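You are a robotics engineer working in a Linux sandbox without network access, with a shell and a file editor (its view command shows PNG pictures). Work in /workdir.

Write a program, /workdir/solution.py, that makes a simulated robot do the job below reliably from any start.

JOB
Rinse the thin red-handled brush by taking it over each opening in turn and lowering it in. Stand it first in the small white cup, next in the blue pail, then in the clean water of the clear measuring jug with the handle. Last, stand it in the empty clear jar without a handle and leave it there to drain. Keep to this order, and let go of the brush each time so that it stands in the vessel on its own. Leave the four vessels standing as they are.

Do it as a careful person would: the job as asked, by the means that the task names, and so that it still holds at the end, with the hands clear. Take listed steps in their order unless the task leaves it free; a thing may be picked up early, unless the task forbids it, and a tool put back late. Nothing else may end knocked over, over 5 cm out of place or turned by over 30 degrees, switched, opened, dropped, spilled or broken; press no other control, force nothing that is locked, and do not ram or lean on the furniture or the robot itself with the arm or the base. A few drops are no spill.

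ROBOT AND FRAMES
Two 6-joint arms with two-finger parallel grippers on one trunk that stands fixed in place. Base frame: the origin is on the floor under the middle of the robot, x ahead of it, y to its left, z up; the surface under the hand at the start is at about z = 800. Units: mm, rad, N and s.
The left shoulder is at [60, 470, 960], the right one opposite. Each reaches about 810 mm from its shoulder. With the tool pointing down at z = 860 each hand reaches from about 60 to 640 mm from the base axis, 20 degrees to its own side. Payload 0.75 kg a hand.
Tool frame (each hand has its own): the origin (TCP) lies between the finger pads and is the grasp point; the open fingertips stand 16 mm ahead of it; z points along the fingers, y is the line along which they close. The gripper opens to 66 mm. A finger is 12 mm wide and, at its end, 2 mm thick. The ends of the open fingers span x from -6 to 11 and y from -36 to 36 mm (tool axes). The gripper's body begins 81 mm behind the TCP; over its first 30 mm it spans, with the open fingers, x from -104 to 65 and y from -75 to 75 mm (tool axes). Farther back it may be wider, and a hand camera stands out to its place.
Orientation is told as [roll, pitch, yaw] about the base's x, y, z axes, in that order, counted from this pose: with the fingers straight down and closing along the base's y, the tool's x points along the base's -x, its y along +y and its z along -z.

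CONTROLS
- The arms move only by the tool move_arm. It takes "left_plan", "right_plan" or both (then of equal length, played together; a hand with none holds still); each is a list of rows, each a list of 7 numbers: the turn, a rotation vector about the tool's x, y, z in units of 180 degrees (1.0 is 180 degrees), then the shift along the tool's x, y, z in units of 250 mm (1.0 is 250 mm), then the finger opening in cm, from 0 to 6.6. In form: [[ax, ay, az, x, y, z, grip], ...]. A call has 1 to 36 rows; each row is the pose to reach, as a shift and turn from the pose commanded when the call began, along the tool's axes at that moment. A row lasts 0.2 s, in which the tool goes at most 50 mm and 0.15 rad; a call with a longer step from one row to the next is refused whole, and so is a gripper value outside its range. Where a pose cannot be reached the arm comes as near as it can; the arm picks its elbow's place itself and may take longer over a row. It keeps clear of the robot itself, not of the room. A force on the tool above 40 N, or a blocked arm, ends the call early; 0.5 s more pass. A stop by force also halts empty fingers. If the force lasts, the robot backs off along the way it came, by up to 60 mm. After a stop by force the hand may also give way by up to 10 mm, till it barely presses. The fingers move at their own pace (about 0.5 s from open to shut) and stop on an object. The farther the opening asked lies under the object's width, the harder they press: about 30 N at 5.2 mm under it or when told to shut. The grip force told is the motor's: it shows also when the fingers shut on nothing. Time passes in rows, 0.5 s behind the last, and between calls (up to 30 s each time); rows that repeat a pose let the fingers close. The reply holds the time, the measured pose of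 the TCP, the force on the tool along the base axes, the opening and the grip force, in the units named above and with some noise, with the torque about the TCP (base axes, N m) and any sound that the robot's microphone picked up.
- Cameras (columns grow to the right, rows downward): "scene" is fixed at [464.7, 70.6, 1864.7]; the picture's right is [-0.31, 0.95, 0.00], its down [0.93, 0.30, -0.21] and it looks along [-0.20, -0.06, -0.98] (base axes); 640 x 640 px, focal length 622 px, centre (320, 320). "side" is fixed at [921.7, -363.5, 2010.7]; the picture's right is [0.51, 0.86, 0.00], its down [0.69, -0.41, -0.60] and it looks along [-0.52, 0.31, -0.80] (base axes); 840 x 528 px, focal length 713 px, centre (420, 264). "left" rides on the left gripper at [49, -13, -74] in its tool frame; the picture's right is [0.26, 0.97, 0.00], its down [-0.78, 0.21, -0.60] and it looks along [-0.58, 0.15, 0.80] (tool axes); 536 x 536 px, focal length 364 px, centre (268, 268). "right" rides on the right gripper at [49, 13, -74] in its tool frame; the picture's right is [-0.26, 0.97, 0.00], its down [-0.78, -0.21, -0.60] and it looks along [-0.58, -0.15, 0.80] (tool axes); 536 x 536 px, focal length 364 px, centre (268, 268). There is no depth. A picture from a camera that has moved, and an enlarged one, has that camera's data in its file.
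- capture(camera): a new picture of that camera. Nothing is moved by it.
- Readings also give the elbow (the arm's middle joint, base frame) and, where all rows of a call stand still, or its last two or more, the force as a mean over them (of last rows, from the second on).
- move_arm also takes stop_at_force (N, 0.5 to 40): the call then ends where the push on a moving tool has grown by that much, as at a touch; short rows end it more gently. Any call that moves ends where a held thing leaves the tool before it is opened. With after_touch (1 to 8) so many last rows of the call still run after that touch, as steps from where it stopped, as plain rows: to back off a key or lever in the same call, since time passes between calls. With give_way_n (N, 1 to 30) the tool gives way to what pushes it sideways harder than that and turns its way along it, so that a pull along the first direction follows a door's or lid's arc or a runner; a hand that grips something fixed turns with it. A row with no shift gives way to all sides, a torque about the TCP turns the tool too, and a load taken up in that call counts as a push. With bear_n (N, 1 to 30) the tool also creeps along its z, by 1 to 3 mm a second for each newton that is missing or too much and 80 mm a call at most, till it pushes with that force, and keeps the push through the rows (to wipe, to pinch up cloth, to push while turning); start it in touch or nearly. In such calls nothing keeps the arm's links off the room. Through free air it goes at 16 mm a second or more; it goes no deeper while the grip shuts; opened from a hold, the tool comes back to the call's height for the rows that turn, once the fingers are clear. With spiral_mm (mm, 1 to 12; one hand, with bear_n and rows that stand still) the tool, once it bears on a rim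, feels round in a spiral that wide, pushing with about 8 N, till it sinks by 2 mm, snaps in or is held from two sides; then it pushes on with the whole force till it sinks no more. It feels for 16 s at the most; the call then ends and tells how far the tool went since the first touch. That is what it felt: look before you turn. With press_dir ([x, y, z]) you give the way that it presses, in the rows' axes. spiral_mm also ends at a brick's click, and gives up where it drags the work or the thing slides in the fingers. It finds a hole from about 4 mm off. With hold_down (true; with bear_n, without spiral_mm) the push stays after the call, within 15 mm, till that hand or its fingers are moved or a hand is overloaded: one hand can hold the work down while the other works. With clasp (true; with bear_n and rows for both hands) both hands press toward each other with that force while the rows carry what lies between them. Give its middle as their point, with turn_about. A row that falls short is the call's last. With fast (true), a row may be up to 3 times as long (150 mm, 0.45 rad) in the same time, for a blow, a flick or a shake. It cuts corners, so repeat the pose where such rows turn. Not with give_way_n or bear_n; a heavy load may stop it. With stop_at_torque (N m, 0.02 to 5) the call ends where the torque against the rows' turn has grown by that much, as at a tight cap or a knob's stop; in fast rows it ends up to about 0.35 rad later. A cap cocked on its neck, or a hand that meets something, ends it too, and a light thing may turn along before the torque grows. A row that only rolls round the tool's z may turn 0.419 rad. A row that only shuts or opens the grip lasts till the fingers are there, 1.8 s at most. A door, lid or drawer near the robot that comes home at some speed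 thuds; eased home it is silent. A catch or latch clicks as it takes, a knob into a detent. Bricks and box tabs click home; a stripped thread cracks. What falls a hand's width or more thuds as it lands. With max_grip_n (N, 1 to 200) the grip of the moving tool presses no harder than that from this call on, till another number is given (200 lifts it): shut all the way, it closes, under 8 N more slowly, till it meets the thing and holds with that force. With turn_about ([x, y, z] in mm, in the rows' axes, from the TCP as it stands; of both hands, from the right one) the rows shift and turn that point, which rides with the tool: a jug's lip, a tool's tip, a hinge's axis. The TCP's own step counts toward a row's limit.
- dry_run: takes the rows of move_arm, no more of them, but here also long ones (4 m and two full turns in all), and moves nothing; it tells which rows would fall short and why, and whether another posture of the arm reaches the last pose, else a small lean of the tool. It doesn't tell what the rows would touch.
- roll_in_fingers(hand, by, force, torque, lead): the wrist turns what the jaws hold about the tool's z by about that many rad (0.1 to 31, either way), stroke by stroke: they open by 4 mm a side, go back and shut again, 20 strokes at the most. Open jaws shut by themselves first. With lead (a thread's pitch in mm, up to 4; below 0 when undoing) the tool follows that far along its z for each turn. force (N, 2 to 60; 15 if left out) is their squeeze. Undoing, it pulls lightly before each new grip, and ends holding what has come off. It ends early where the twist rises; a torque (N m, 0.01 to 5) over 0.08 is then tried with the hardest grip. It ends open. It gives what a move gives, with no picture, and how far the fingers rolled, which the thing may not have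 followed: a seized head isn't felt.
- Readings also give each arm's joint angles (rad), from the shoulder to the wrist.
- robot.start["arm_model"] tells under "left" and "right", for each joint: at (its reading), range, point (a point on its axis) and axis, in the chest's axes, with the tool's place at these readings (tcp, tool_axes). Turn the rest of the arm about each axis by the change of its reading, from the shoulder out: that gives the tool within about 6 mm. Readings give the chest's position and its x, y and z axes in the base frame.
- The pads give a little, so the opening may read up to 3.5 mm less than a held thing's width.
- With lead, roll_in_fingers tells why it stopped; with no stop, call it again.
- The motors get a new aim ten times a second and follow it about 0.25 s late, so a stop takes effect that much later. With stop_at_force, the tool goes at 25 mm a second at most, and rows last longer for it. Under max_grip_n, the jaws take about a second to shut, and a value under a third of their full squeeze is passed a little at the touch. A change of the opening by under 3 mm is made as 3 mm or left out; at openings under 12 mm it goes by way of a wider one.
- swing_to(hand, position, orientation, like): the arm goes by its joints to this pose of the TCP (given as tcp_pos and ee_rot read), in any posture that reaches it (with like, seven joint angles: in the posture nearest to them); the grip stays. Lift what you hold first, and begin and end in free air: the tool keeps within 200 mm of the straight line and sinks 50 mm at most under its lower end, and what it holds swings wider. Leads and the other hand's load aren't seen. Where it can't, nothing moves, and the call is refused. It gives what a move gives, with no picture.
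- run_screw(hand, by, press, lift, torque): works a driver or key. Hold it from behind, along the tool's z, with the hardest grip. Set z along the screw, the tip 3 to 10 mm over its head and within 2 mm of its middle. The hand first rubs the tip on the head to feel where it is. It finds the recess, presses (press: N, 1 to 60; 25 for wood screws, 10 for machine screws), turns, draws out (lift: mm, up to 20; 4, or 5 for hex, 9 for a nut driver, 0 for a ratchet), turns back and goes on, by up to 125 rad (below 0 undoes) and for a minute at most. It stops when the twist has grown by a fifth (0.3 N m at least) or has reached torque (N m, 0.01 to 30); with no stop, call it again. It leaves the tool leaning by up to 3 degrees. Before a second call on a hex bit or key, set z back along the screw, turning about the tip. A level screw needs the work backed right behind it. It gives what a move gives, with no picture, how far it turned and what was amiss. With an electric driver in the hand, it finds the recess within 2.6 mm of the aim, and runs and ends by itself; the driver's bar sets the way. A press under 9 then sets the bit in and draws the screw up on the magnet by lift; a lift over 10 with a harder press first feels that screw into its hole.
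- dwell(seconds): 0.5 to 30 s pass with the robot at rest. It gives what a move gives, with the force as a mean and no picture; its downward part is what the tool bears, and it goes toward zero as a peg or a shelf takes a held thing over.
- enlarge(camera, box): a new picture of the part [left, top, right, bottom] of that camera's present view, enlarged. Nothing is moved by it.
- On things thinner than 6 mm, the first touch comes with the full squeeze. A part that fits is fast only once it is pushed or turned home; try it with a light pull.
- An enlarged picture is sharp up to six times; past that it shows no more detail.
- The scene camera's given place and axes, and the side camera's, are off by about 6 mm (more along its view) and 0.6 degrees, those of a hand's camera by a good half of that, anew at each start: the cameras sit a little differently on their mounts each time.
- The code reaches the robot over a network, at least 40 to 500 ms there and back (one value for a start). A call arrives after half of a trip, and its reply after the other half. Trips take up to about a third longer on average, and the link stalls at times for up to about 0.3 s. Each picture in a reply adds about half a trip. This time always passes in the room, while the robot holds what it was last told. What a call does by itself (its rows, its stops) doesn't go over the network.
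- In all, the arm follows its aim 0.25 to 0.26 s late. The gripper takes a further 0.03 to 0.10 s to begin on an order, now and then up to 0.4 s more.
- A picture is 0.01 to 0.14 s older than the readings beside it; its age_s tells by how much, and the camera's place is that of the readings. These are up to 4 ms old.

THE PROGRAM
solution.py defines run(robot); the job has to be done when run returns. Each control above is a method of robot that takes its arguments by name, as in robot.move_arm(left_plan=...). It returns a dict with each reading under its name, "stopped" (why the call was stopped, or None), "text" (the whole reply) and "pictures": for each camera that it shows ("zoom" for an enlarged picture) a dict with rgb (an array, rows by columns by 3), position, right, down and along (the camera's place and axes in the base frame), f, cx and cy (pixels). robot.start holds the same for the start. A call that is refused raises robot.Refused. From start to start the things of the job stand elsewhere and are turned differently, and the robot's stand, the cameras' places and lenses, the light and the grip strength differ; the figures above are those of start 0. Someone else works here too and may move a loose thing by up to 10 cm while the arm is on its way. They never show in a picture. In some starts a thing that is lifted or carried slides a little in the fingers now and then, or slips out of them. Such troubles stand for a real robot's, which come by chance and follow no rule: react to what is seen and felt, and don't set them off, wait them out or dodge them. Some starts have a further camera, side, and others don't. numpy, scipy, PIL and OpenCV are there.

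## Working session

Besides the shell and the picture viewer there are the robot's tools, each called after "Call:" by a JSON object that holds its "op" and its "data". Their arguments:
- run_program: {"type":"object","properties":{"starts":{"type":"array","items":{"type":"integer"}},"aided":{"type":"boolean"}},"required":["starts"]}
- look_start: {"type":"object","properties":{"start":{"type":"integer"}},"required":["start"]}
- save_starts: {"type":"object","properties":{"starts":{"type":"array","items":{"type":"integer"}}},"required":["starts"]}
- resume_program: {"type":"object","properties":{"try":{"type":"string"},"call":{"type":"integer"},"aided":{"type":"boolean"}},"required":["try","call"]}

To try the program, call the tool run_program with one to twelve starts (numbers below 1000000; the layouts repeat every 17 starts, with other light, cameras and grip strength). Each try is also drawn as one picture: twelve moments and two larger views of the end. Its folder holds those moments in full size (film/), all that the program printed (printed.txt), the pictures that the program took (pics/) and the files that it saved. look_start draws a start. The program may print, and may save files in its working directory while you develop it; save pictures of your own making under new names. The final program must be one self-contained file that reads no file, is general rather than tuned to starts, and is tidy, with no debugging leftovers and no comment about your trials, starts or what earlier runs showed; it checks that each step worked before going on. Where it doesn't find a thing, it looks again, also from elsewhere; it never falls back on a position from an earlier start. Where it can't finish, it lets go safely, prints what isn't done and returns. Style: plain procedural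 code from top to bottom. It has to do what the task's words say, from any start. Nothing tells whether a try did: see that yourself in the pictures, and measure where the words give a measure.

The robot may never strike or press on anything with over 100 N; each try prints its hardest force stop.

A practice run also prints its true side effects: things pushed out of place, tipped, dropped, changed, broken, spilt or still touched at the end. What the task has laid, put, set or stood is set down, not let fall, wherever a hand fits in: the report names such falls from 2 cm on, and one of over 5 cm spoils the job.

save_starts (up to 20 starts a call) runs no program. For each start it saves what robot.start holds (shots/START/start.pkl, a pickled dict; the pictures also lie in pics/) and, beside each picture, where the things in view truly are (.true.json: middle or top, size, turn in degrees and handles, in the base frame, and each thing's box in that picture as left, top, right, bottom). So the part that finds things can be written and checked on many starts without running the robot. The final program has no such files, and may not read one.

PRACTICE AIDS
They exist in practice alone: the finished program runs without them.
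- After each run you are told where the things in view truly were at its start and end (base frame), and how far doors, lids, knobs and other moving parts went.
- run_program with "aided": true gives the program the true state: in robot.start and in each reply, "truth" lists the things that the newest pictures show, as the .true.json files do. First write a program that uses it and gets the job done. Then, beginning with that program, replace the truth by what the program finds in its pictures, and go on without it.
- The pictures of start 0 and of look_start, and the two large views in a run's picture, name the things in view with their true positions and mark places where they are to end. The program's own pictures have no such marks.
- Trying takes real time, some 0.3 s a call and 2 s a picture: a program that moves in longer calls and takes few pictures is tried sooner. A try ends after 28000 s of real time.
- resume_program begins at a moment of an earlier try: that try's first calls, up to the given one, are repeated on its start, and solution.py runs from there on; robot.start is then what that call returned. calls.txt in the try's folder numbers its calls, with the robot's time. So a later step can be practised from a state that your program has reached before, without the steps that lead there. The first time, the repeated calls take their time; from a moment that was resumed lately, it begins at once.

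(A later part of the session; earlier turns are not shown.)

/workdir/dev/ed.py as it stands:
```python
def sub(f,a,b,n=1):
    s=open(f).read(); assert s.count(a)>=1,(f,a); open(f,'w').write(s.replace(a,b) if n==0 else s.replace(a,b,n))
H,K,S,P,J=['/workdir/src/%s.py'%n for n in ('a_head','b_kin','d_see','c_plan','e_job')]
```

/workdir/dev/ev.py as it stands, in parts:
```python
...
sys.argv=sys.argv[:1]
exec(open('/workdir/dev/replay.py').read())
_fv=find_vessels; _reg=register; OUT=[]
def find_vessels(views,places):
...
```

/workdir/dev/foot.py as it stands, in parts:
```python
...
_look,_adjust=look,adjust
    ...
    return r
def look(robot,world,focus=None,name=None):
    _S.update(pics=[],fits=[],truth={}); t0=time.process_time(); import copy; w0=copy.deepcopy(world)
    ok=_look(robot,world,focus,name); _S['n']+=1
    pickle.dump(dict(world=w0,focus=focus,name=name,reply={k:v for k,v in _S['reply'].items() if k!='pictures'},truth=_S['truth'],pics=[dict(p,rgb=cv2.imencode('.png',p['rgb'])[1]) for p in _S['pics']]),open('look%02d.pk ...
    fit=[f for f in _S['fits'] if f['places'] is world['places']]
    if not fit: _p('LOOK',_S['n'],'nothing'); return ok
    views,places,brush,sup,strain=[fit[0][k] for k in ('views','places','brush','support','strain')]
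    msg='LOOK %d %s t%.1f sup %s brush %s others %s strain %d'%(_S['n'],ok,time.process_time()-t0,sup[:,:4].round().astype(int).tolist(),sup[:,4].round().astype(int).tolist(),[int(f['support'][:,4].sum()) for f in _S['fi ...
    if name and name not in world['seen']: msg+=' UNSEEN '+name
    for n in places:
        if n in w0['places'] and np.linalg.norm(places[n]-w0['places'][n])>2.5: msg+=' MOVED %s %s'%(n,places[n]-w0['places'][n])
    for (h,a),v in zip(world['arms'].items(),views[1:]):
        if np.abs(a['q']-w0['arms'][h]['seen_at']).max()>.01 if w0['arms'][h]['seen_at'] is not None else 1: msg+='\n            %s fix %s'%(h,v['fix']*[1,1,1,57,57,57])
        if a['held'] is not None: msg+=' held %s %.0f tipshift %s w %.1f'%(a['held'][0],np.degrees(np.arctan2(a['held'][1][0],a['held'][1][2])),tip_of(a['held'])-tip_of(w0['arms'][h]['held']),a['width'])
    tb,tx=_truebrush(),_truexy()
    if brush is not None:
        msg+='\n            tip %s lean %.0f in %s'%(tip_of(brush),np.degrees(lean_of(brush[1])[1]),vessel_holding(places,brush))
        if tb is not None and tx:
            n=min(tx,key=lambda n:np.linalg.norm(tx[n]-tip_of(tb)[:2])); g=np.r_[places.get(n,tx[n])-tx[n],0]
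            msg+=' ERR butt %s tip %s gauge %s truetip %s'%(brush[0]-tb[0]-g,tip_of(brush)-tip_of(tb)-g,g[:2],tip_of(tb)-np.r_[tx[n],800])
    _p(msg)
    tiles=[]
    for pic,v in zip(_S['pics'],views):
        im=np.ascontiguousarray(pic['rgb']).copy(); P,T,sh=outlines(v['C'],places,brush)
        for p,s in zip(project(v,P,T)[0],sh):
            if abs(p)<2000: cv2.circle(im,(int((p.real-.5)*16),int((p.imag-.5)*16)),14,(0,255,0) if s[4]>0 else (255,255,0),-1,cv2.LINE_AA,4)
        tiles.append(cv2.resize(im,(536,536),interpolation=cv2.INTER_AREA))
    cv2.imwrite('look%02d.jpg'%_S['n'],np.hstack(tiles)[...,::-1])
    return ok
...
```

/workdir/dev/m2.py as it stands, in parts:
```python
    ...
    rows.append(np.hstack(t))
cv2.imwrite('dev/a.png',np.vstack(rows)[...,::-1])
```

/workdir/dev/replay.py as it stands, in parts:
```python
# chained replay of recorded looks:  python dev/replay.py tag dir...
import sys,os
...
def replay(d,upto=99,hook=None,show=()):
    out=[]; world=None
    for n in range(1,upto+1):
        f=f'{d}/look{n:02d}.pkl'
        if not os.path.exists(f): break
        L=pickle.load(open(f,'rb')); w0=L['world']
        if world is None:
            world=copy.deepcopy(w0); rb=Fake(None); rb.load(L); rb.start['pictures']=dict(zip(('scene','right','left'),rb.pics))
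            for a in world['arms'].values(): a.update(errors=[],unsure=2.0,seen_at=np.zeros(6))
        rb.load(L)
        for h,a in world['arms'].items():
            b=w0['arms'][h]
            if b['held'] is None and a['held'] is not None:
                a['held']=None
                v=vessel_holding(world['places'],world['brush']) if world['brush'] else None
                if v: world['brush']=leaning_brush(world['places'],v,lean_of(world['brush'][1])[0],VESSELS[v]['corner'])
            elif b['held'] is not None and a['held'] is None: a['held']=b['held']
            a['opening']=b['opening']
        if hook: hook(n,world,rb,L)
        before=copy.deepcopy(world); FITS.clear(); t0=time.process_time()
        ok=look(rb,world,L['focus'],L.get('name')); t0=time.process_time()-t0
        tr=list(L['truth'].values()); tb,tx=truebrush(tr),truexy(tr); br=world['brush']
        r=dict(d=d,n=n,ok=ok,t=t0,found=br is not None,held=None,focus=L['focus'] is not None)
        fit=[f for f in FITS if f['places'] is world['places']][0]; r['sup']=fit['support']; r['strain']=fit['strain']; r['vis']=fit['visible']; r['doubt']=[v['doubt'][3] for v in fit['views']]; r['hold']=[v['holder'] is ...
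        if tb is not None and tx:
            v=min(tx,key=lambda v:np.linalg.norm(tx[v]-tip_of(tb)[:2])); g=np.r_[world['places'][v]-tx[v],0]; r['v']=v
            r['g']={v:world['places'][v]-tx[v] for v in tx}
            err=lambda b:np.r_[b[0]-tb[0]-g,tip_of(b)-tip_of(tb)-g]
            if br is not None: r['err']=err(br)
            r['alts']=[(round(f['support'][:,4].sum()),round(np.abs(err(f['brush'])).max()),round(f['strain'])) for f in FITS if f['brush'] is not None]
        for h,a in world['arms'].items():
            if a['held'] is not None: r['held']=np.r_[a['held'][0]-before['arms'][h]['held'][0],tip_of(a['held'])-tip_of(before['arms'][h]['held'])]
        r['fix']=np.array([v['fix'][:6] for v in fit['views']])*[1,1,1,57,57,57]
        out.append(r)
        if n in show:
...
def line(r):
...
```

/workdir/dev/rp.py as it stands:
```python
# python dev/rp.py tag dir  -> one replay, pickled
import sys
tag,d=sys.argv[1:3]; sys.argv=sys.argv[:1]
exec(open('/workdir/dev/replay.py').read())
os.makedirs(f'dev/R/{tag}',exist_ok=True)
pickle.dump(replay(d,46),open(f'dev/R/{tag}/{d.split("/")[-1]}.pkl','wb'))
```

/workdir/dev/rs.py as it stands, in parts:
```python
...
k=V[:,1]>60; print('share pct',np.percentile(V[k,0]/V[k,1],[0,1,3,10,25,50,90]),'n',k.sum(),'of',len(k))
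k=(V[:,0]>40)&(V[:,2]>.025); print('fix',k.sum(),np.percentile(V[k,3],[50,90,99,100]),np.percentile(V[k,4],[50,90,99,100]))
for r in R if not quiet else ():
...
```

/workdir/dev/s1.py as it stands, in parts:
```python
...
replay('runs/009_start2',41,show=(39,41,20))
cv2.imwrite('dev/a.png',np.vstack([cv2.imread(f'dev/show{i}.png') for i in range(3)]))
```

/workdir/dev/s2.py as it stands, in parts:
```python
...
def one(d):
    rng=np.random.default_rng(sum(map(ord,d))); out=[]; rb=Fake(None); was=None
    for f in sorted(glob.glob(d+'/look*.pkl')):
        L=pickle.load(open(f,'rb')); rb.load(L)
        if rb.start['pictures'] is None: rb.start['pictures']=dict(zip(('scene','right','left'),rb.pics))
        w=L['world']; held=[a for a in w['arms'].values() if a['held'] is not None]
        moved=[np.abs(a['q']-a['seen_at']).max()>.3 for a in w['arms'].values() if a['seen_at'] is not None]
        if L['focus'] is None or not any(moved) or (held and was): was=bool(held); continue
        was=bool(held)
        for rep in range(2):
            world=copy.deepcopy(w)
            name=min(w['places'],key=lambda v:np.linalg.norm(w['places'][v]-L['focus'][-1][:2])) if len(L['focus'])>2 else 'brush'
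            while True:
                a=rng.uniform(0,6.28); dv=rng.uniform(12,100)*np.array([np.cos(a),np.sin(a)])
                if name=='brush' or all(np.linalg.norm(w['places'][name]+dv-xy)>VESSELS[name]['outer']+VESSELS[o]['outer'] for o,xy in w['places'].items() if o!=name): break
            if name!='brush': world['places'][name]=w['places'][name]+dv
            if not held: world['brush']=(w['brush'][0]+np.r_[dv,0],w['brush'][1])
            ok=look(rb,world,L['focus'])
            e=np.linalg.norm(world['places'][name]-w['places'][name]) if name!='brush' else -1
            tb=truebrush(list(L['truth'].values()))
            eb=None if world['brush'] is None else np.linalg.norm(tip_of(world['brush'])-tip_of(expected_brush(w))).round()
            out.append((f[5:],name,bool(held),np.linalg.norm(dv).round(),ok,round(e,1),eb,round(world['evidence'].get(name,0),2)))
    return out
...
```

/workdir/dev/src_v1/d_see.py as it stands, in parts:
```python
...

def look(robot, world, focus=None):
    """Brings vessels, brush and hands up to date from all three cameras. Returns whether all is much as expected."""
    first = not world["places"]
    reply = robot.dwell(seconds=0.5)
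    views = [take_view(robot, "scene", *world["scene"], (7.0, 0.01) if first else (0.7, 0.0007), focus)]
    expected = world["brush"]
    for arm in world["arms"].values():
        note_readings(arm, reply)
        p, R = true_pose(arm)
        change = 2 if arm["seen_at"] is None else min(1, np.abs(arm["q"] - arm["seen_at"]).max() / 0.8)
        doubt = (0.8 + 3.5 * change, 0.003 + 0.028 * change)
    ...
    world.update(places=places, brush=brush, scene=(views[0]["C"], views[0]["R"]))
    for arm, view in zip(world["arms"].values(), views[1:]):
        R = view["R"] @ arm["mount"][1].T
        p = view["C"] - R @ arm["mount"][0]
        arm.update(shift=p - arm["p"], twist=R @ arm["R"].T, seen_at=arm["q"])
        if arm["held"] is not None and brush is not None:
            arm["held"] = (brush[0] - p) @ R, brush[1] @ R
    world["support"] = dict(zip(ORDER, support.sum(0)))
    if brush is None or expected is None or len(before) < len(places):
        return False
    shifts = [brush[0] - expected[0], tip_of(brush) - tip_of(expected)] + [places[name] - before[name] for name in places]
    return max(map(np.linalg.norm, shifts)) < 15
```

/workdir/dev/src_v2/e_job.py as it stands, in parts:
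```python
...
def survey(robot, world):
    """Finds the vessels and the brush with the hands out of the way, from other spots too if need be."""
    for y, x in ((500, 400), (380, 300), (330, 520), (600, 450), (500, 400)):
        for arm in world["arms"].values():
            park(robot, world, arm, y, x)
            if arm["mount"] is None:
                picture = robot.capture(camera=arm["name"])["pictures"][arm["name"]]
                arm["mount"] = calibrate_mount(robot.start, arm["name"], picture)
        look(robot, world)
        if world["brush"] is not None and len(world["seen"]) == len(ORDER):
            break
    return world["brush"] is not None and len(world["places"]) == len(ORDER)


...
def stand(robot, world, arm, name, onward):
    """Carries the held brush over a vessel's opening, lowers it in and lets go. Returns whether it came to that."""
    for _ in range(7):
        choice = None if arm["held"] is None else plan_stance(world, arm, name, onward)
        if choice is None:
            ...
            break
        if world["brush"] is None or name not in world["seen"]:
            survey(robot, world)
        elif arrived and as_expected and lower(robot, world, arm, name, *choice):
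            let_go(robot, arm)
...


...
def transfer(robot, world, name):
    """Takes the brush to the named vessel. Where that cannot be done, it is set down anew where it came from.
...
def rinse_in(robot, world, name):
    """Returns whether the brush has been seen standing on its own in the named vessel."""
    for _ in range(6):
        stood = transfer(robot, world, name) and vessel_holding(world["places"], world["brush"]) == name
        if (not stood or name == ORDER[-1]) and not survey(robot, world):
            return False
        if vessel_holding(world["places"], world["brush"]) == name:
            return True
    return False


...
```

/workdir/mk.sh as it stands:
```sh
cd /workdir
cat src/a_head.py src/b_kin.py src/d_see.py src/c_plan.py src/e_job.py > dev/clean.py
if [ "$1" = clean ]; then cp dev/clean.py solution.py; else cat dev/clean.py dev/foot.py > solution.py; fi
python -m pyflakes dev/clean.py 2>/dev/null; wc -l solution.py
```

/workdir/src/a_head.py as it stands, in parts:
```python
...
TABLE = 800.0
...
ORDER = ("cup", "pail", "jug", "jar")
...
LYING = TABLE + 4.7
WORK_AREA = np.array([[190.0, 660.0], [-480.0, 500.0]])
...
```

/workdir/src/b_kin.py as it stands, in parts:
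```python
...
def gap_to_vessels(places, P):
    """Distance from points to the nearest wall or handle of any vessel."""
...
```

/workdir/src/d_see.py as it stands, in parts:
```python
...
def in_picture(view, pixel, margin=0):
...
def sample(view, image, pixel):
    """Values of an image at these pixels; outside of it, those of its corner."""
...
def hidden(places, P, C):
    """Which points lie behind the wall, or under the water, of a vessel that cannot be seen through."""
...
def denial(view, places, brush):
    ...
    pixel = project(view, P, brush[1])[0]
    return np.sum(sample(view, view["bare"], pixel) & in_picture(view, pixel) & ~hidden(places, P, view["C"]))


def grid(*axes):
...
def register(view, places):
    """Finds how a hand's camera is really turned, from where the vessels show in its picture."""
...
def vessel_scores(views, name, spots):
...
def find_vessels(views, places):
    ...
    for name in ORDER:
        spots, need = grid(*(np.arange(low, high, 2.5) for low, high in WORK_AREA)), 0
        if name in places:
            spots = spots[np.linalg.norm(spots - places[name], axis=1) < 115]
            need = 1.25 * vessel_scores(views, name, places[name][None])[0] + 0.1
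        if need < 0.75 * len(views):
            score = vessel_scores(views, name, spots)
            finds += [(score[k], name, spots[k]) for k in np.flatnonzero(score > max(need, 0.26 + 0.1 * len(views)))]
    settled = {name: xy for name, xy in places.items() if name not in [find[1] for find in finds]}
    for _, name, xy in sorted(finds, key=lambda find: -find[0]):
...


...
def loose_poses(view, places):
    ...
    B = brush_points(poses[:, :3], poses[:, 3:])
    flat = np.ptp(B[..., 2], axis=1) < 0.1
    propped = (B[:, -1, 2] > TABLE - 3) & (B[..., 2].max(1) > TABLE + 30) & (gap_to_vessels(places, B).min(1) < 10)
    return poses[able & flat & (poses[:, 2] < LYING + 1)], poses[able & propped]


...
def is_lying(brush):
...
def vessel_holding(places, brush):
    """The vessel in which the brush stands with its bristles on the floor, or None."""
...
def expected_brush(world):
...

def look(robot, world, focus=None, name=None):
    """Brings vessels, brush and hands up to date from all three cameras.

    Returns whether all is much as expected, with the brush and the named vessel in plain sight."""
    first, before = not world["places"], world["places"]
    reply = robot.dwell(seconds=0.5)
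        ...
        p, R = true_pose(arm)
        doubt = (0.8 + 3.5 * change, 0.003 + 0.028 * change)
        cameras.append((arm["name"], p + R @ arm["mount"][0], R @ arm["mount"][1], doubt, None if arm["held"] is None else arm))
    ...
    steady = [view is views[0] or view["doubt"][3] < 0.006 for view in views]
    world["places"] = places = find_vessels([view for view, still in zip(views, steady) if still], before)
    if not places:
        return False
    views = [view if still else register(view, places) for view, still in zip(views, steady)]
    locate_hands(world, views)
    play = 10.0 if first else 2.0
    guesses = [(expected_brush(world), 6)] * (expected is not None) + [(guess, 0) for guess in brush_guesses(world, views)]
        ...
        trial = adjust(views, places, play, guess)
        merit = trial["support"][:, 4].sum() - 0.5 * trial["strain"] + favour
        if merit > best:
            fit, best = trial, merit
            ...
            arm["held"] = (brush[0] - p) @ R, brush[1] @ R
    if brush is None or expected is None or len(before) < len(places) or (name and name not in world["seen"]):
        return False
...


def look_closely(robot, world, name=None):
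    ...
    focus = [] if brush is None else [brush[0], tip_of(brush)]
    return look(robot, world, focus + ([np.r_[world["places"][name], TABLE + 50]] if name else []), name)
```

```bash
cd /workdir; python - <<'E'
exec(open('dev/ed.py').read())
sub(K,"unsure=2.0","unsure=2.8")
sub('dev/replay.py',"unsure=2.0","unsure=2.8")
sub(S,"doubt = (0.8 + 3.5 * change, 0.003 + 0.028 * change)","doubt = (0.8 + 2.7 * change, 0.003 + 0.02 * change)")
sub(S,'''    return np.sum(sample(view, view["bare"], pixel) & in_picture(view, pixel) & ~hidden(places, P, view["C"]))
''','''    clarity = np.clip(np.abs(np.gradient(pixel)) - 0.8, 0, 1)
    return clarity @ (sample(view, view["bare"], pixel) & in_picture(view, pixel) & ~hidden(places, P, view["C"]))
''')
sub(S,'''        spots, need = grid(*(np.arange(low, high, 2.5) for low, high in WORK_AREA)), 0
        if name in places:
            spots = spots[np.linalg.norm(spots - places[name], axis=1) < 115]
            need = 1.25 * vessel_scores(views, name, places[name][None])[0] + 0.1
        if need < 0.75 * len(views):
            score = vessel_scores(views, name, spots)
            finds += [(score[k], name, spots[k]) for k in np.flatnonzero(score > max(need, 0.26 + 0.1 * len(views)))]
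''','''        spots, now = grid(*(np.arange(low, high, 2.5) for low, high in WORK_AREA)), 0
        if name in places:
            spots = spots[np.linalg.norm(spots - places[name], axis=1) < 120]
            now = vessel_scores(views, name, places[name][None])[0]
        if now < 0.3 + 0.2 * len(views):
            score = vessel_scores(views, name, spots)
            finds += [(score[k], name, spots[k]) for k in np.flatnonzero(score > max(1.25 * now + 0.1, 0.26 + 0.1 * len(views)))]
''')
sub(S,'''    world["places"] = places = find_vessels([view for view, still in zip(views, steady) if still], before)
    if not places:
        return False
    views = [view if still else register(view, places) for view, still in zip(views, steady)]
''','''    places = find_vessels([view for view, still in zip(views, steady) if still], before)
    if not places:
        return False
    views = [view if still else register(view, places) for view, still in zip(views, steady)]
    world["places"] = places = find_vessels(views, places)
''')
sub(S,'''def look(robot, world, focus=None, name=None):
    """Brings vessels, brush and hands up to date from all three cameras.

    Returns whether all is much as expected, with the brush and the named vessel in plain sight."""
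''','''def look(robot, world, focus=None):
    """Brings vessels, brush and hands up to date from all three cameras. Returns whether all is much as expected."""
''')
sub(S,''' or len(before) < len(places) or (name and name not in world["seen"]):''',''' or len(before) < len(places):''')
sub(S,'''if name else []), name)''','''if name else []))''')
sub(J,'''((500, 400), (380, 300), (330, 520), (600, 450), (500, 400))''','''((500, 400), (380, 300), (330, 430), (560, 330))''')
sub(J,'''        if world["brush"] is not None and len(world["seen"]) == len(ORDER):
            break
    return world["brush"] is not None and len(world["places"]) == len(ORDER)
''','''        if expected_brush(world) is not None and len(world["seen"]) == len(ORDER):
            break
    return expected_brush(world) is not None and len(world["places"]) == len(ORDER)
''')
sub(J,'''    for _ in range(7):
        choice''','''    surveyed = False
    for _ in range(7):
        choice''')
sub(J,'''        if world["brush"] is None or name not in world["seen"]:
            survey(robot, world)
''','''        if world["brush"] is None or not (name in world["seen"] or surveyed):
            surveyed = survey(robot, world)
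''')
sub(J,'''    for _ in range(6):
        stood = transfer(robot, world, name) and vessel_holding(world["places"], world["brush"]) == name
        if (not stood or name == ORDER[-1]) and not survey(robot, world):
            return False
        if vessel_holding(world["places"], world["brush"]) == name:
            return True
    return False
''','''    for _ in range(6):
        stood = transfer(robot, world, name)
        sure = stood and name != ORDER[-1] and vessel_holding(world["places"], world["brush"]) == name
        if not (sure or survey(robot, world)) or (stood and vessel_holding(world["places"], world["brush"]) == name):
            break
    return vessel_holding(world["places"], world["brush"]) == name
''')
sub('dev/replay.py',"look(rb,world,L['focus'],L.get('name'))","look(rb,world,L['focus'])")
sub('dev/replay.py',"g=np.r_[world['places'][v]-tx[v],0]","g=np.r_[world['places'].get(v,tx[v])-tx[v],0]")
sub('dev/replay.py',"r['g']={v:world['places'][v]-tx[v] for v in tx}","r['g']={v:world['places'][v]-tx[v] for v in tx if v in world['places']}")
sub('dev/foot.py',"def look(robot,world,focus=None,name=None):","def look(robot,world,focus=None):")
sub('dev/foot.py',"_look(robot,world,focus,name)","_look(robot,world,focus)")
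sub('dev/foot.py',"focus=focus,name=name,","focus=focus,")
sub('dev/foot.py',"    if name and name not in world['seen']: msg+=' UNSEEN '+name\n","    msg+=' vis %s seen %s'%(fit[0]['visible'].astype(int),','.join(world['seen']))\n")
sub('dev/foot.py',"if np.abs(a['q']-w0['arms'][h]['seen_at']).max()>.01 if w0['arms'][h]['seen_at'] is not None else 1:","if np.abs(a['q']-w0['arms'][h]['seen_at']).max()>.01:")
E
ls -d runs/010_* runs/009_* runs/008_*  > dev/runs.txt
sed -i 's/replay(d,46)/replay(d,18 if "1016" in d else 46)/' dev/rp.py
(cat dev/runs.txt | xargs -P2 -n1 python dev/rp.py b > dev/rp.log 2>&1; python dev/rs.py b > dev/rs_b.txt) 
```

```text
Still running in the background as job /tmp/bash_jobs.1000/40c313d5bf7f (pid 3834).
```

```bash
cd /workdir; cat /tmp/bash_jobs.1000/40c313d5bf7f/stdout /tmp/bash_jobs.1000/40c313d5bf7f/stderr | tail -20; tail -20 dev/rp.log; ls dev/R/b | wc -l; cut -c1-230 dev/rs_b.txt
```

```text
    return _quantile_unchecked(
        a, q, axis, out, overwrite_input, method, keepdims, weights)
    return _ureduce(a,
                    func=_quantile_ureduce_func,
    ...<5 lines>...
                    overwrite_input=overwrite_input,
                    method=method)
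    r = func(a, **kwargs)
    result = _quantile(arr,
                       quantiles=q,
    ...<2 lines>...
                       out=out,
                       weights=wgt)
    slices_having_nans = np.isnan(arr[-1, ...])
                                  ~~~^^^^^^^^^
IndexError: index -1 is out of bounds for axis 0 with size 0
21
691 notfound 0 notok 29 rms [4.68 1.95 5.09 8.57 2.   7.19] mean [-0.12  0.07 -2.03  0.36 -0.27  0.27] pct [  3.04   4.07   5.71   8.46  15.37 275.55] t 2.0
share pct [0.04 0.25 0.28 0.32 0.34 0.38 0.48] n 1209 of 1340
```

```bash
cd /workdir; sed -i 's/V\[:,2\]>.025/V[:,2]>.02/' dev/rs.py; timeout 300 python dev/rs.py b | cut -c1-240
```

```text
691 notfound 0 notok 29 rms [4.68 1.95 5.09 8.57 2.   7.19] mean [-0.12  0.07 -2.03  0.36 -0.27  0.27] pct [  3.04   4.07   5.71   8.46  15.37 275.55] t 2.0
share pct [0.04 0.25 0.28 0.32 0.34 0.38 0.48] n 1209 of 1340
fix 162 [2.57 4.89 7.22 8.31] [0.61 1.23 1.62 2.05]
008_start0 18 True pail err [-7.9 6. -8.2 2.1 -1. 9. ] held None sup [11 7 40] ves [364 232 32] vis [511 585 92] alts [(50, 3, 4), (-12, 128, 2), (58, 9, 3), (50, 3, 3), (-12, 225, 2)]
009_start4 18 True pail err [ 3.5 0.8 -6. 5.1 -9. 5.1] held None sup [ 9 8 33] ves [345 212 44] vis [574 567 138] alts [(42, 3, 2), (50, 9, 2), (37, 2, 4)]
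009_start7 18 True pail err [ 2.3 -2.6 -7. 1.2 -8.7 0.5] held None sup [ 9 26 31] ves [155 240 59] vis [228 635 154] alts [(66, 9, 6), (-38, 221, 3), (37, 35, 4), (66, 6, 7), (-41, 444, 2)]
009_start7 24 False jug err [ 0. 0.6 -3.9 1.5 -1.8 -1.9] held None sup [46 17 24] ves [531 351 301] vis [1012 946 840] alts [(-76, 185, 6), (88, 4, 11)]
009_start7 28 True jug err [-1. 1.8 -8.2 -0.1 -3.3 -5.2] held [ 1.3 0.5 1.7 0. -0.1 -0.1] sup [ 8 19 28] ves [270 186 20] vis [574 564 54] alts [(56, 8, 4), (59, 5, 5)]
009_start7 29 True jug err [ 0.3 2.5 -7.3 -0.2 -0. -5.9] held [ 0.2 0.2 0.5 -0.2 0.1 -0.2] sup [23 10 25] ves [142 201 35] vis [361 520 104] alts [(58, 7, 4), (60, 12, 3)]
009_start8 5 True cup err [ 3. -10.4 -1.8 1.3 -5.6 0.3] held [-1.3 0.4 -0.3 -0.9 -0.1 -2.3] sup [36 21 40] ves [210 0 120] vis [287 0 359] alts [(96, 10, 7), (91, 8, 10)]
010_start1012 6 True cup err [ 0.5 0.3 0.6 1.2 -7.7 -2.2] held [ 0.1 0.9 2.6 0.7 0.1 -1.7] sup [36 30 42] ves [ 56 0 138] vis [ 96 0 319] alts [(109, 8, 5), (99, 9, 4)]
010_start1013 9 False cup err [ 2.5 -2.5 0.4 0.8 -8.8 -2.7] held [ -1.6 -0.4 14.5 -0.5 -0.1 -11.6] sup [38 20 18] ves [ 74 16 144] vis [118 44 322] alts [(60, 15, 9), (77, 9, 4)]
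010_start1013 10 False cup err [ 0.9 -3.2 -0.6 1.3 -10.2 -5.1] held [ 2.3 -0.2 14.7 0. 0. -12. ] sup [38 13 20] ves [ 71 13 135] vis [120 48 303] alts [(53, 17, 7), (71, 10, 3)]
010_start1013 11 True cup err [ 1.4 1.1 4.4 1.9 -9.3 -0.4] held [ 0.5 0.7 1. 0.3 -0.6 -0.1] sup [41 21 22] ves [ 80 0 154] vis [132 0 363] alts [(84, 9, 4), (86, 3, 7)]
010_start1015 6 True cup err [ 1.3 -2.9 -8. -3. 5.1 -6. ] held [ 1.6 -0.4 5.3 2.8 0.6 -4.2] sup [20 35 19] ves [169 0 185] vis [273 0 414] alts [(67, 7, 4), (74, 8, 4)]
010_start1015 7 True cup err [ 0.5 -1.7 -11. -4.8 4.7 -9. ] held [-0.1 -0.2 -0. -0.1 0.2 -0. ] sup [22 34 14] ves [125 12 170] vis [212 52 346] alts [(69, 11, 3), (69, 11, 3)]
010_start1015 20 False pail err [ 117. 0.2 -84.5 -220.9 0.1 164.7] held None sup [26 18 10] ves [442 318 310] vis [998 881 949] alts [(49, 5, 10), (54, 221, 9), (48, 5, 12)]
010_start1015 21 False pail err [ 0.7 0.4 -2.7 3.1 -0.7 0.4] held None sup [37 26 36] ves [279 214 70] vis [566 662 174] alts [(53, 221, 4), (98, 3, 9), (95, 3, 10)]
010_start1016 7 True cup err [ 3.6 2.9 -20.3 3.1 2.9 25. ] held [-0. -0.1 -0. 0.4 0.2 1.1] sup [ 0 18 0] ves [530 18 247] vis [998 36 807] alts [(18, 25, 4), (2, 43, 4)]
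010_start1016 9 True cup err [ 3. 5. -10.6 2. 5.5 10.9] held [ 0.3 -0.1 -0.1 0.8 -0.4 1.1] sup [ 0 25 0] ves [520 91 134] vis [998 186 363] alts [(25, 11, 5), (26, 9, 5)]
010_start1016 11 True cup err [ 3.9 1.1 -31.8 2.2 2. 30.6] held [-0.1 0.1 0. -0. -0.5 0.2] sup [ 0 24 0] ves [529 36 236] vis [999 103 803] alts [(24, 32, 2), (24, 29, 2)]
010_start1016 12 True cup err [ 2.5 1.8 -19. 0.3 2.2 16.8] held [-0.1 0. -0.1 -0. -0.1 0.2] sup [ 0 24 0] ves [524 90 203] vis [998 193 587] alts [(24, 19, 3), (23, 20, 3)]
010_start1016 14 True cup err [ 3.6 -0.5 -29.7 2. -0.2 28.5] held [-0.1 0. -0. -0. -0.3 0.1] sup [ 0 22 0] ves [521 38 231] vis [998 79 807] alts [(22, 30, 2), (22, 27, 2)]
010_start1016 16 True cup err [ 3.6 -0.3 -44.4 1.5 0.7 43.8] held [-0.1 -0. -0. -0. -0. 0.2] sup [ 0 20 0] ves [525 28 231] vis [998 93 808] alts [(20, 44, 2), (9, 58, 2)]
010_start1016 18 True cup err [ 2.3 -1.5 -45.8 0.2 -0.8 47.6] held [-0. 0. 0.1 0.1 -0.4 0.3] sup [ 0 22 0] ves [527 47 244] vis [998 127 811] alts [(22, 48, 1), (16, 48, 1)]
010_start1018 21 False pail err [-0.9 -0.8 -0.3 -2.6 0.1 -2.4] held [ -3. 0.5 -6.2 19.3 -2.8 -24.2] sup [33 20 12] ves [481 289 0] vis [818 766 0] alts [(6, 22, 4), (65, 3, 9)]
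010_start1019 30 True jar err [ 0.5 2.7 -7.7 1.9 -0.1 -6.7] held [0.3 0.4 2.6 0.7 0.9 2.5] sup [10 35 35] ves [206 371 172] vis [371 944 465] alts [(80, 8, 8), (81, 9, 8)]
010_start1019 31 True jar err [ 0.2 3.3 -8.2 1.7 -3.1 -6.1] held [-0.3 -0. 0.6 0.4 0.3 0.4] sup [12 35 40] ves [220 365 174] vis [365 944 415] alts [(87, 8, 2), (87, 8, 2)]
010_start1020 22 True jug err [ 2.8 9.7 -3. 2. 5. -4. ] held [ 1.1 -0.3 -0.1 3.4 -0.4 -1.8] sup [ 0 32 30] ves [146 217 106] vis [283 682 284] alts [(62, 10, 3), (52, 17, 5)]
010_start1020 23 True jar err [ 3. 5.4 -0.3 0.4 14.9 0.4] held [-0.6 0.4 -0.7 -1.6 -1.2 0. ] sup [ 0 40 29] ves [501 343 69] vis [969 860 217] alts [(69, 15, 3), (70, 11, 2)]
010_start1020 24 True jug err [ 0.7 7.4 -0.3 2.1 4.7 0.3] held [-0.5 -0.1 -1.5 1. 0.6 -2.7] sup [ 0 31 28] ves [167 234 175] vis [339 682 440] alts [(59, 7, 3), (64, 6, 2)]
010_start1022 25 True pail err [ 0.3 -3.7 6. 0.6 -2. 8.2] held None sup [25 40 9] ves [333 97 231] vis [629 307 790] alts [(62, 5, 5), (74, 8, 5), (60, 1, 6)]
010_start1026 5 False pail err [-2. -1.7 -5.2 -0.1 -1.8 1.9] held [ -1.3 -0.5 11.2 -10.6 1.4 -17.7] sup [24 21 26] ves [175 67 131] vis [291 267 317] alts [(33, 16, 10), (71, 5, 12)]
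010_start1026 10 False cup err [-0.7 -2.3 -3.1 1.1 0.7 -1. ] held None sup [44 35 16] ves [427 56 326] vis [959 87 922] alts [(95, 3, 3), (94, 3, 3), (94, 3, 3)]
```

```bash
cd /workdir; cat > dev/show.py <<'E'
import sys
d=sys.argv[1]; ns=[int(n) for n in sys.argv[2:]]; sys.argv=sys.argv[:1]
exec(open('/workdir/dev/replay.py').read())
R=replay(d,max(ns),show=ns)
for n in ns: print(' '.join(line(R[n-1]).split()))
cv2.imwrite('dev/a.png',np.vstack([cv2.imread(f'dev/show{i}.png') for i in range(len(ns))]))
E
timeout 280 python dev/show.py runs/010_start1015 6 7 20; cp dev/a.png dev/b.png; timeout 280 python dev/show.py runs/010_start1020 22 23 24
```

```text
010_start1015 6 True cup err [ 1.3 -2.9 -8. -3. 5.1 -6. ] held [ 1.6 -0.4 5.3 2.8 0.6 -4.2] sup [20 35 19] ves [169 0 185] vis [273 0 414] alts [(67, 7, 4), (74, 8, 4)]
010_start1015 7 True cup err [ 0.5 -1.7 -11. -4.8 4.7 -9. ] held [-0.1 -0.2 -0. -0.1 0.2 -0. ] sup [22 34 14] ves [125 12 170] vis [212 52 346] alts [(69, 11, 3), (69, 11, 3)]
010_start1015 20 False pail err [ 117. 0.2 -84.5 -220.9 0.1 164.7] held None sup [26 18 10] ves [442 318 310] vis [998 881 949] alts [(49, 5, 10), (54, 221, 9), (48, 5, 12)]
010_start1020 22 True jug err [ 2.8 9.7 -3. 2. 5. -4. ] held [ 1.1 -0.3 -0.1 3.4 -0.4 -1.8] sup [ 0 32 30] ves [146 217 106] vis [283 682 284] alts [(62, 10, 3), (52, 17, 5)]
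010_start1020 23 True jar err [ 3. 5.4 -0.3 0.4 14.9 0.4] held [-0.6 0.4 -0.7 -1.6 -1.2 0. ] sup [ 0 40 29] ves [501 343 69] vis [969 860 217] alts [(69, 15, 3), (70, 11, 2)]
010_start1020 24 True jug err [ 0.7 7.4 -0.3 2.1 4.7 0.3] held [-0.5 -0.1 -1.5 1. 0.6 -2.7] sup [ 0 31 28] ves [167 234 175] vis [339 682 440] alts [(59, 7, 3), (64, 6, 2)]
```

View /workdir/dev/b.png

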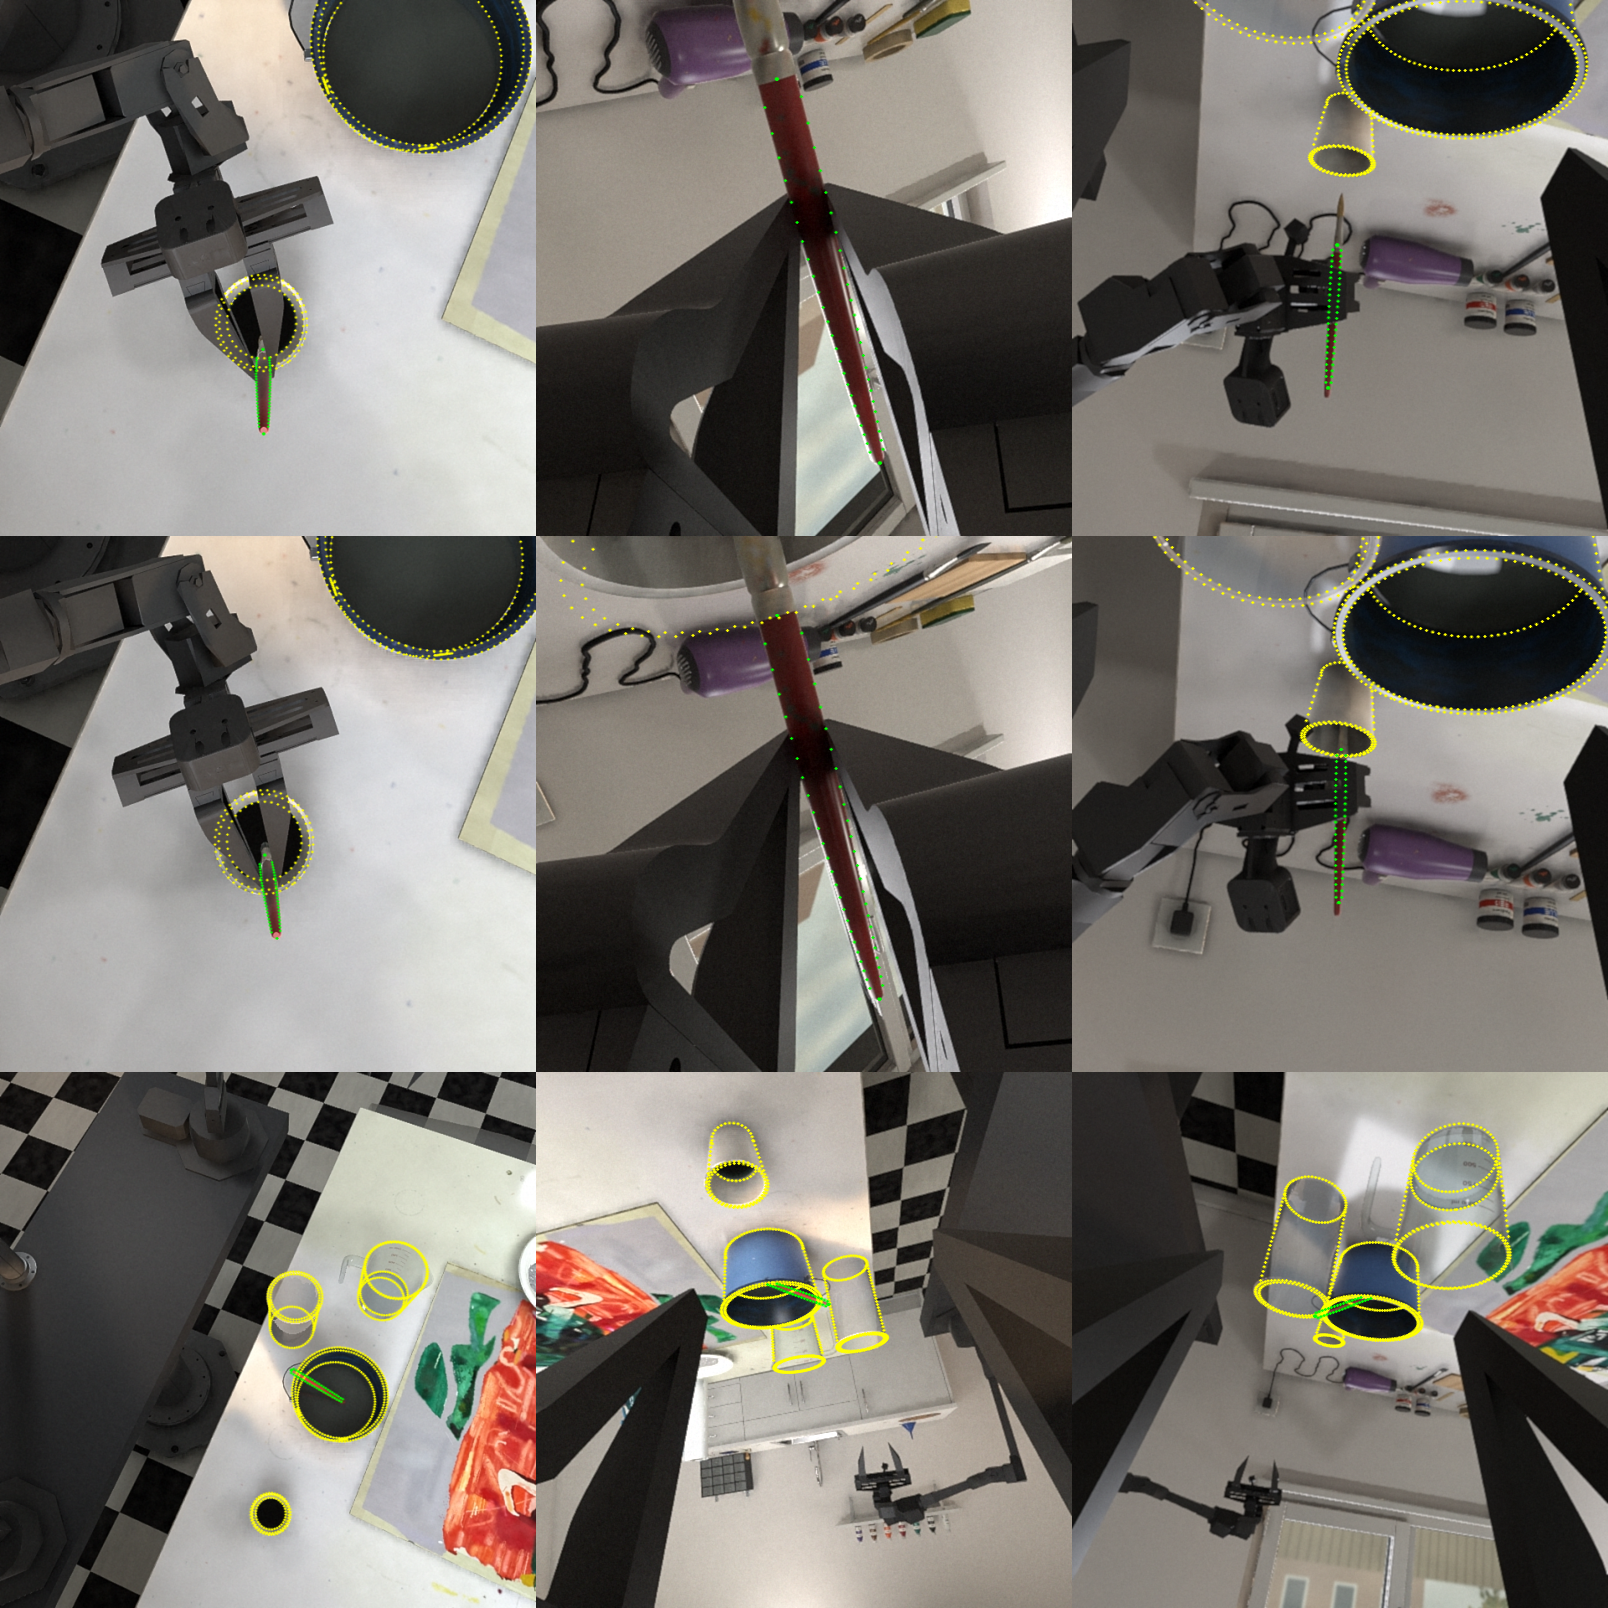

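View /workdir/dev/a.png

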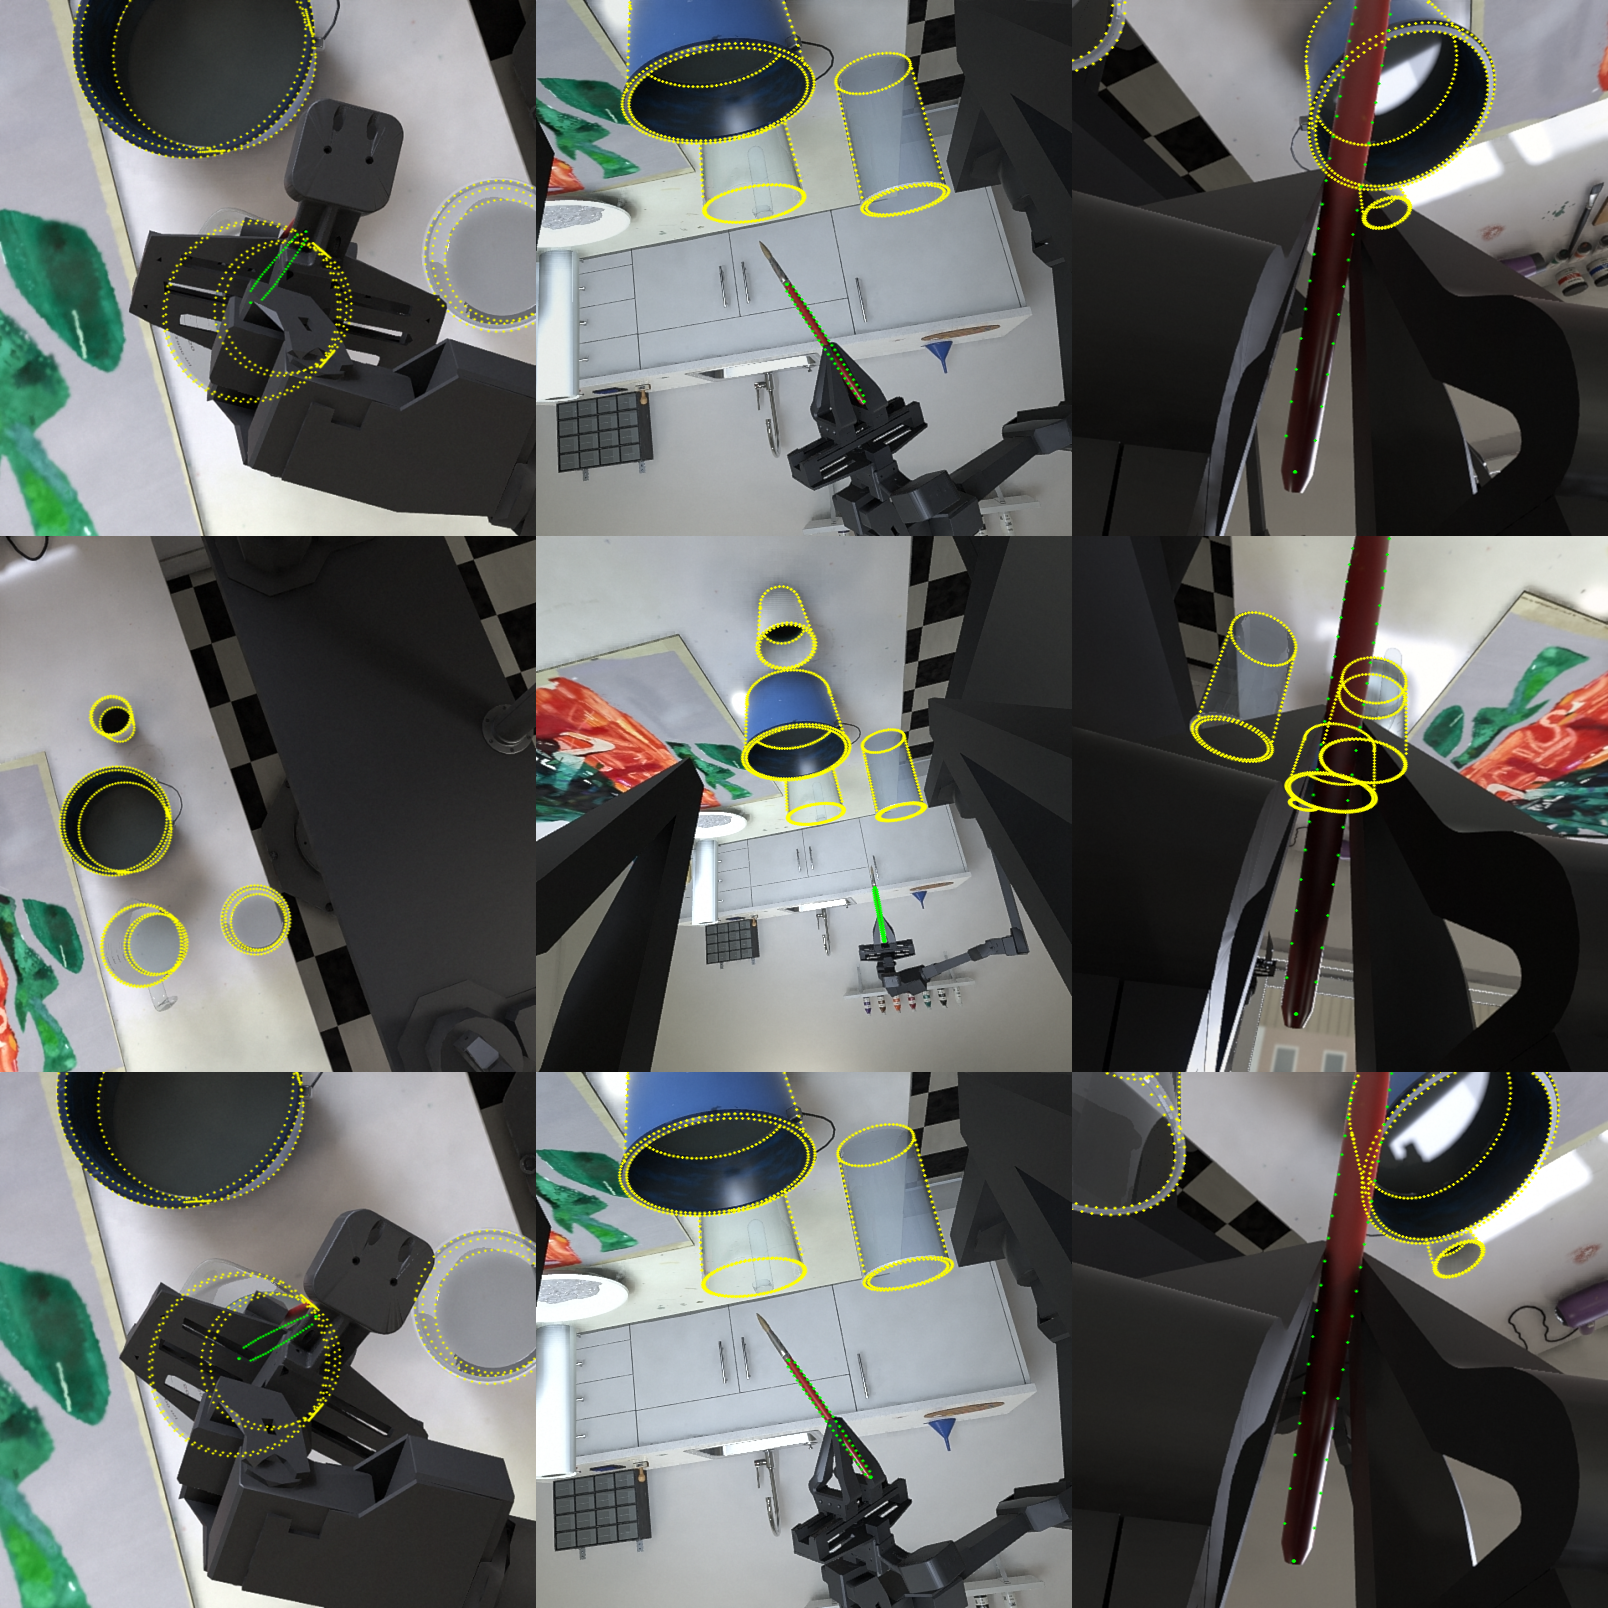

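```bash
cd /workdir; python - <<'E'
exec(open('dev/ed.py').read())
sub(S,'''    flat = np.ptp(B[..., 2], axis=1) < 0.1
    propped = (B[:, -1, 2] > TABLE - 3) & (B[..., 2].max(1) > TABLE + 30) & (gap_to_vessels(places, B).min(1) < 10)
    return poses[able & flat & (poses[:, 2] < LYING + 1)], poses[able & propped]
''','''    low, high = B[..., 2].min(1), B[..., 2].max(1)
    propped = (low > TABLE - 3) & (high > TABLE + 30) & ((low < TABLE + 12) | (high - low < 45))
    return poses[able & (high < LYING + 1) & (low > LYING - 1)], poses[able & propped & (gap_to_vessels(places, B).min(1) < 10)]
''')
sub(S,'''        merit = trial["support"][:, 4].sum() - 0.5 * trial["strain"] + favour
''','''        likely = any(view["holder"] for view in views) or is_lying(trial["brush"]) or vessel_holding(places, trial["brush"])
        merit = trial["support"][:, 4].sum() - 0.5 * trial["strain"] + favour - (0 if likely else 10)
''')
E
echo runs/010_start10{15,14} runs/009_start4 runs/009_start7| tr ' ' '\n' | timeout 560 xargs -P2 -n1 python dev/rp.py c; python dev/rs.py c | cut -c1-230; sh mk.sh
```

```text
108 notfound 0 notok 5 rms [1.54 1.79 3.12 1.83 2.16 2.24] mean [-0.68  0.09 -2.23  0.59 -0.95 -0.61] pct [ 3.49  4.68  6.18  7.63  8.63 11.23] t 2.2
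share pct [0.26 0.28 0.3  0.32 0.34 0.37 0.49] n 192 of 208
fix 27 [3.01 5.3  7.77 8.31] [0.64 1.26 1.35 1.36]
009_start7 24 False jug err [ 0. 0.6 -3.9 1.6 -1.8 -1.9] held None sup [46 17 24] ves [531 351 300] vis [1012 946 840] alts [(-76, 185, 6), (88, 4, 11)]
009_start7 28 True jug err [-1. 1.8 -8.2 -0.1 -3.3 -5.2] held [ 1.3 0.5 1.7 0. -0.1 -0.1] sup [ 8 19 28] ves [270 187 19] vis [574 564 54] alts [(56, 8, 4), (51, 19, 4)]
009_start7 29 True jug err [ 0.3 2.5 -7.3 -0.2 -0. -5.9] held [ 0.2 0.2 0.5 -0.2 0.1 -0.2] sup [23 10 25] ves [142 201 35] vis [361 520 104] alts [(58, 7, 4), (60, 12, 3)]
010_start1015 6 True cup err [ 1.3 -2.9 -8. -3. 5.1 -6. ] held [ 1.6 -0.4 5.3 2.8 0.6 -4.2] sup [20 35 19] ves [169 0 185] vis [273 0 414] alts [(67, 7, 4), (74, 8, 4)]
010_start1015 7 True cup err [ 0.5 -1.7 -11. -4.8 4.7 -9. ] held [-0.1 -0.2 -0. -0.1 0.2 -0. ] sup [22 34 14] ves [125 12 170] vis [212 52 346] alts [(69, 11, 3), (69, 11, 3)]
1210 solution.py
```

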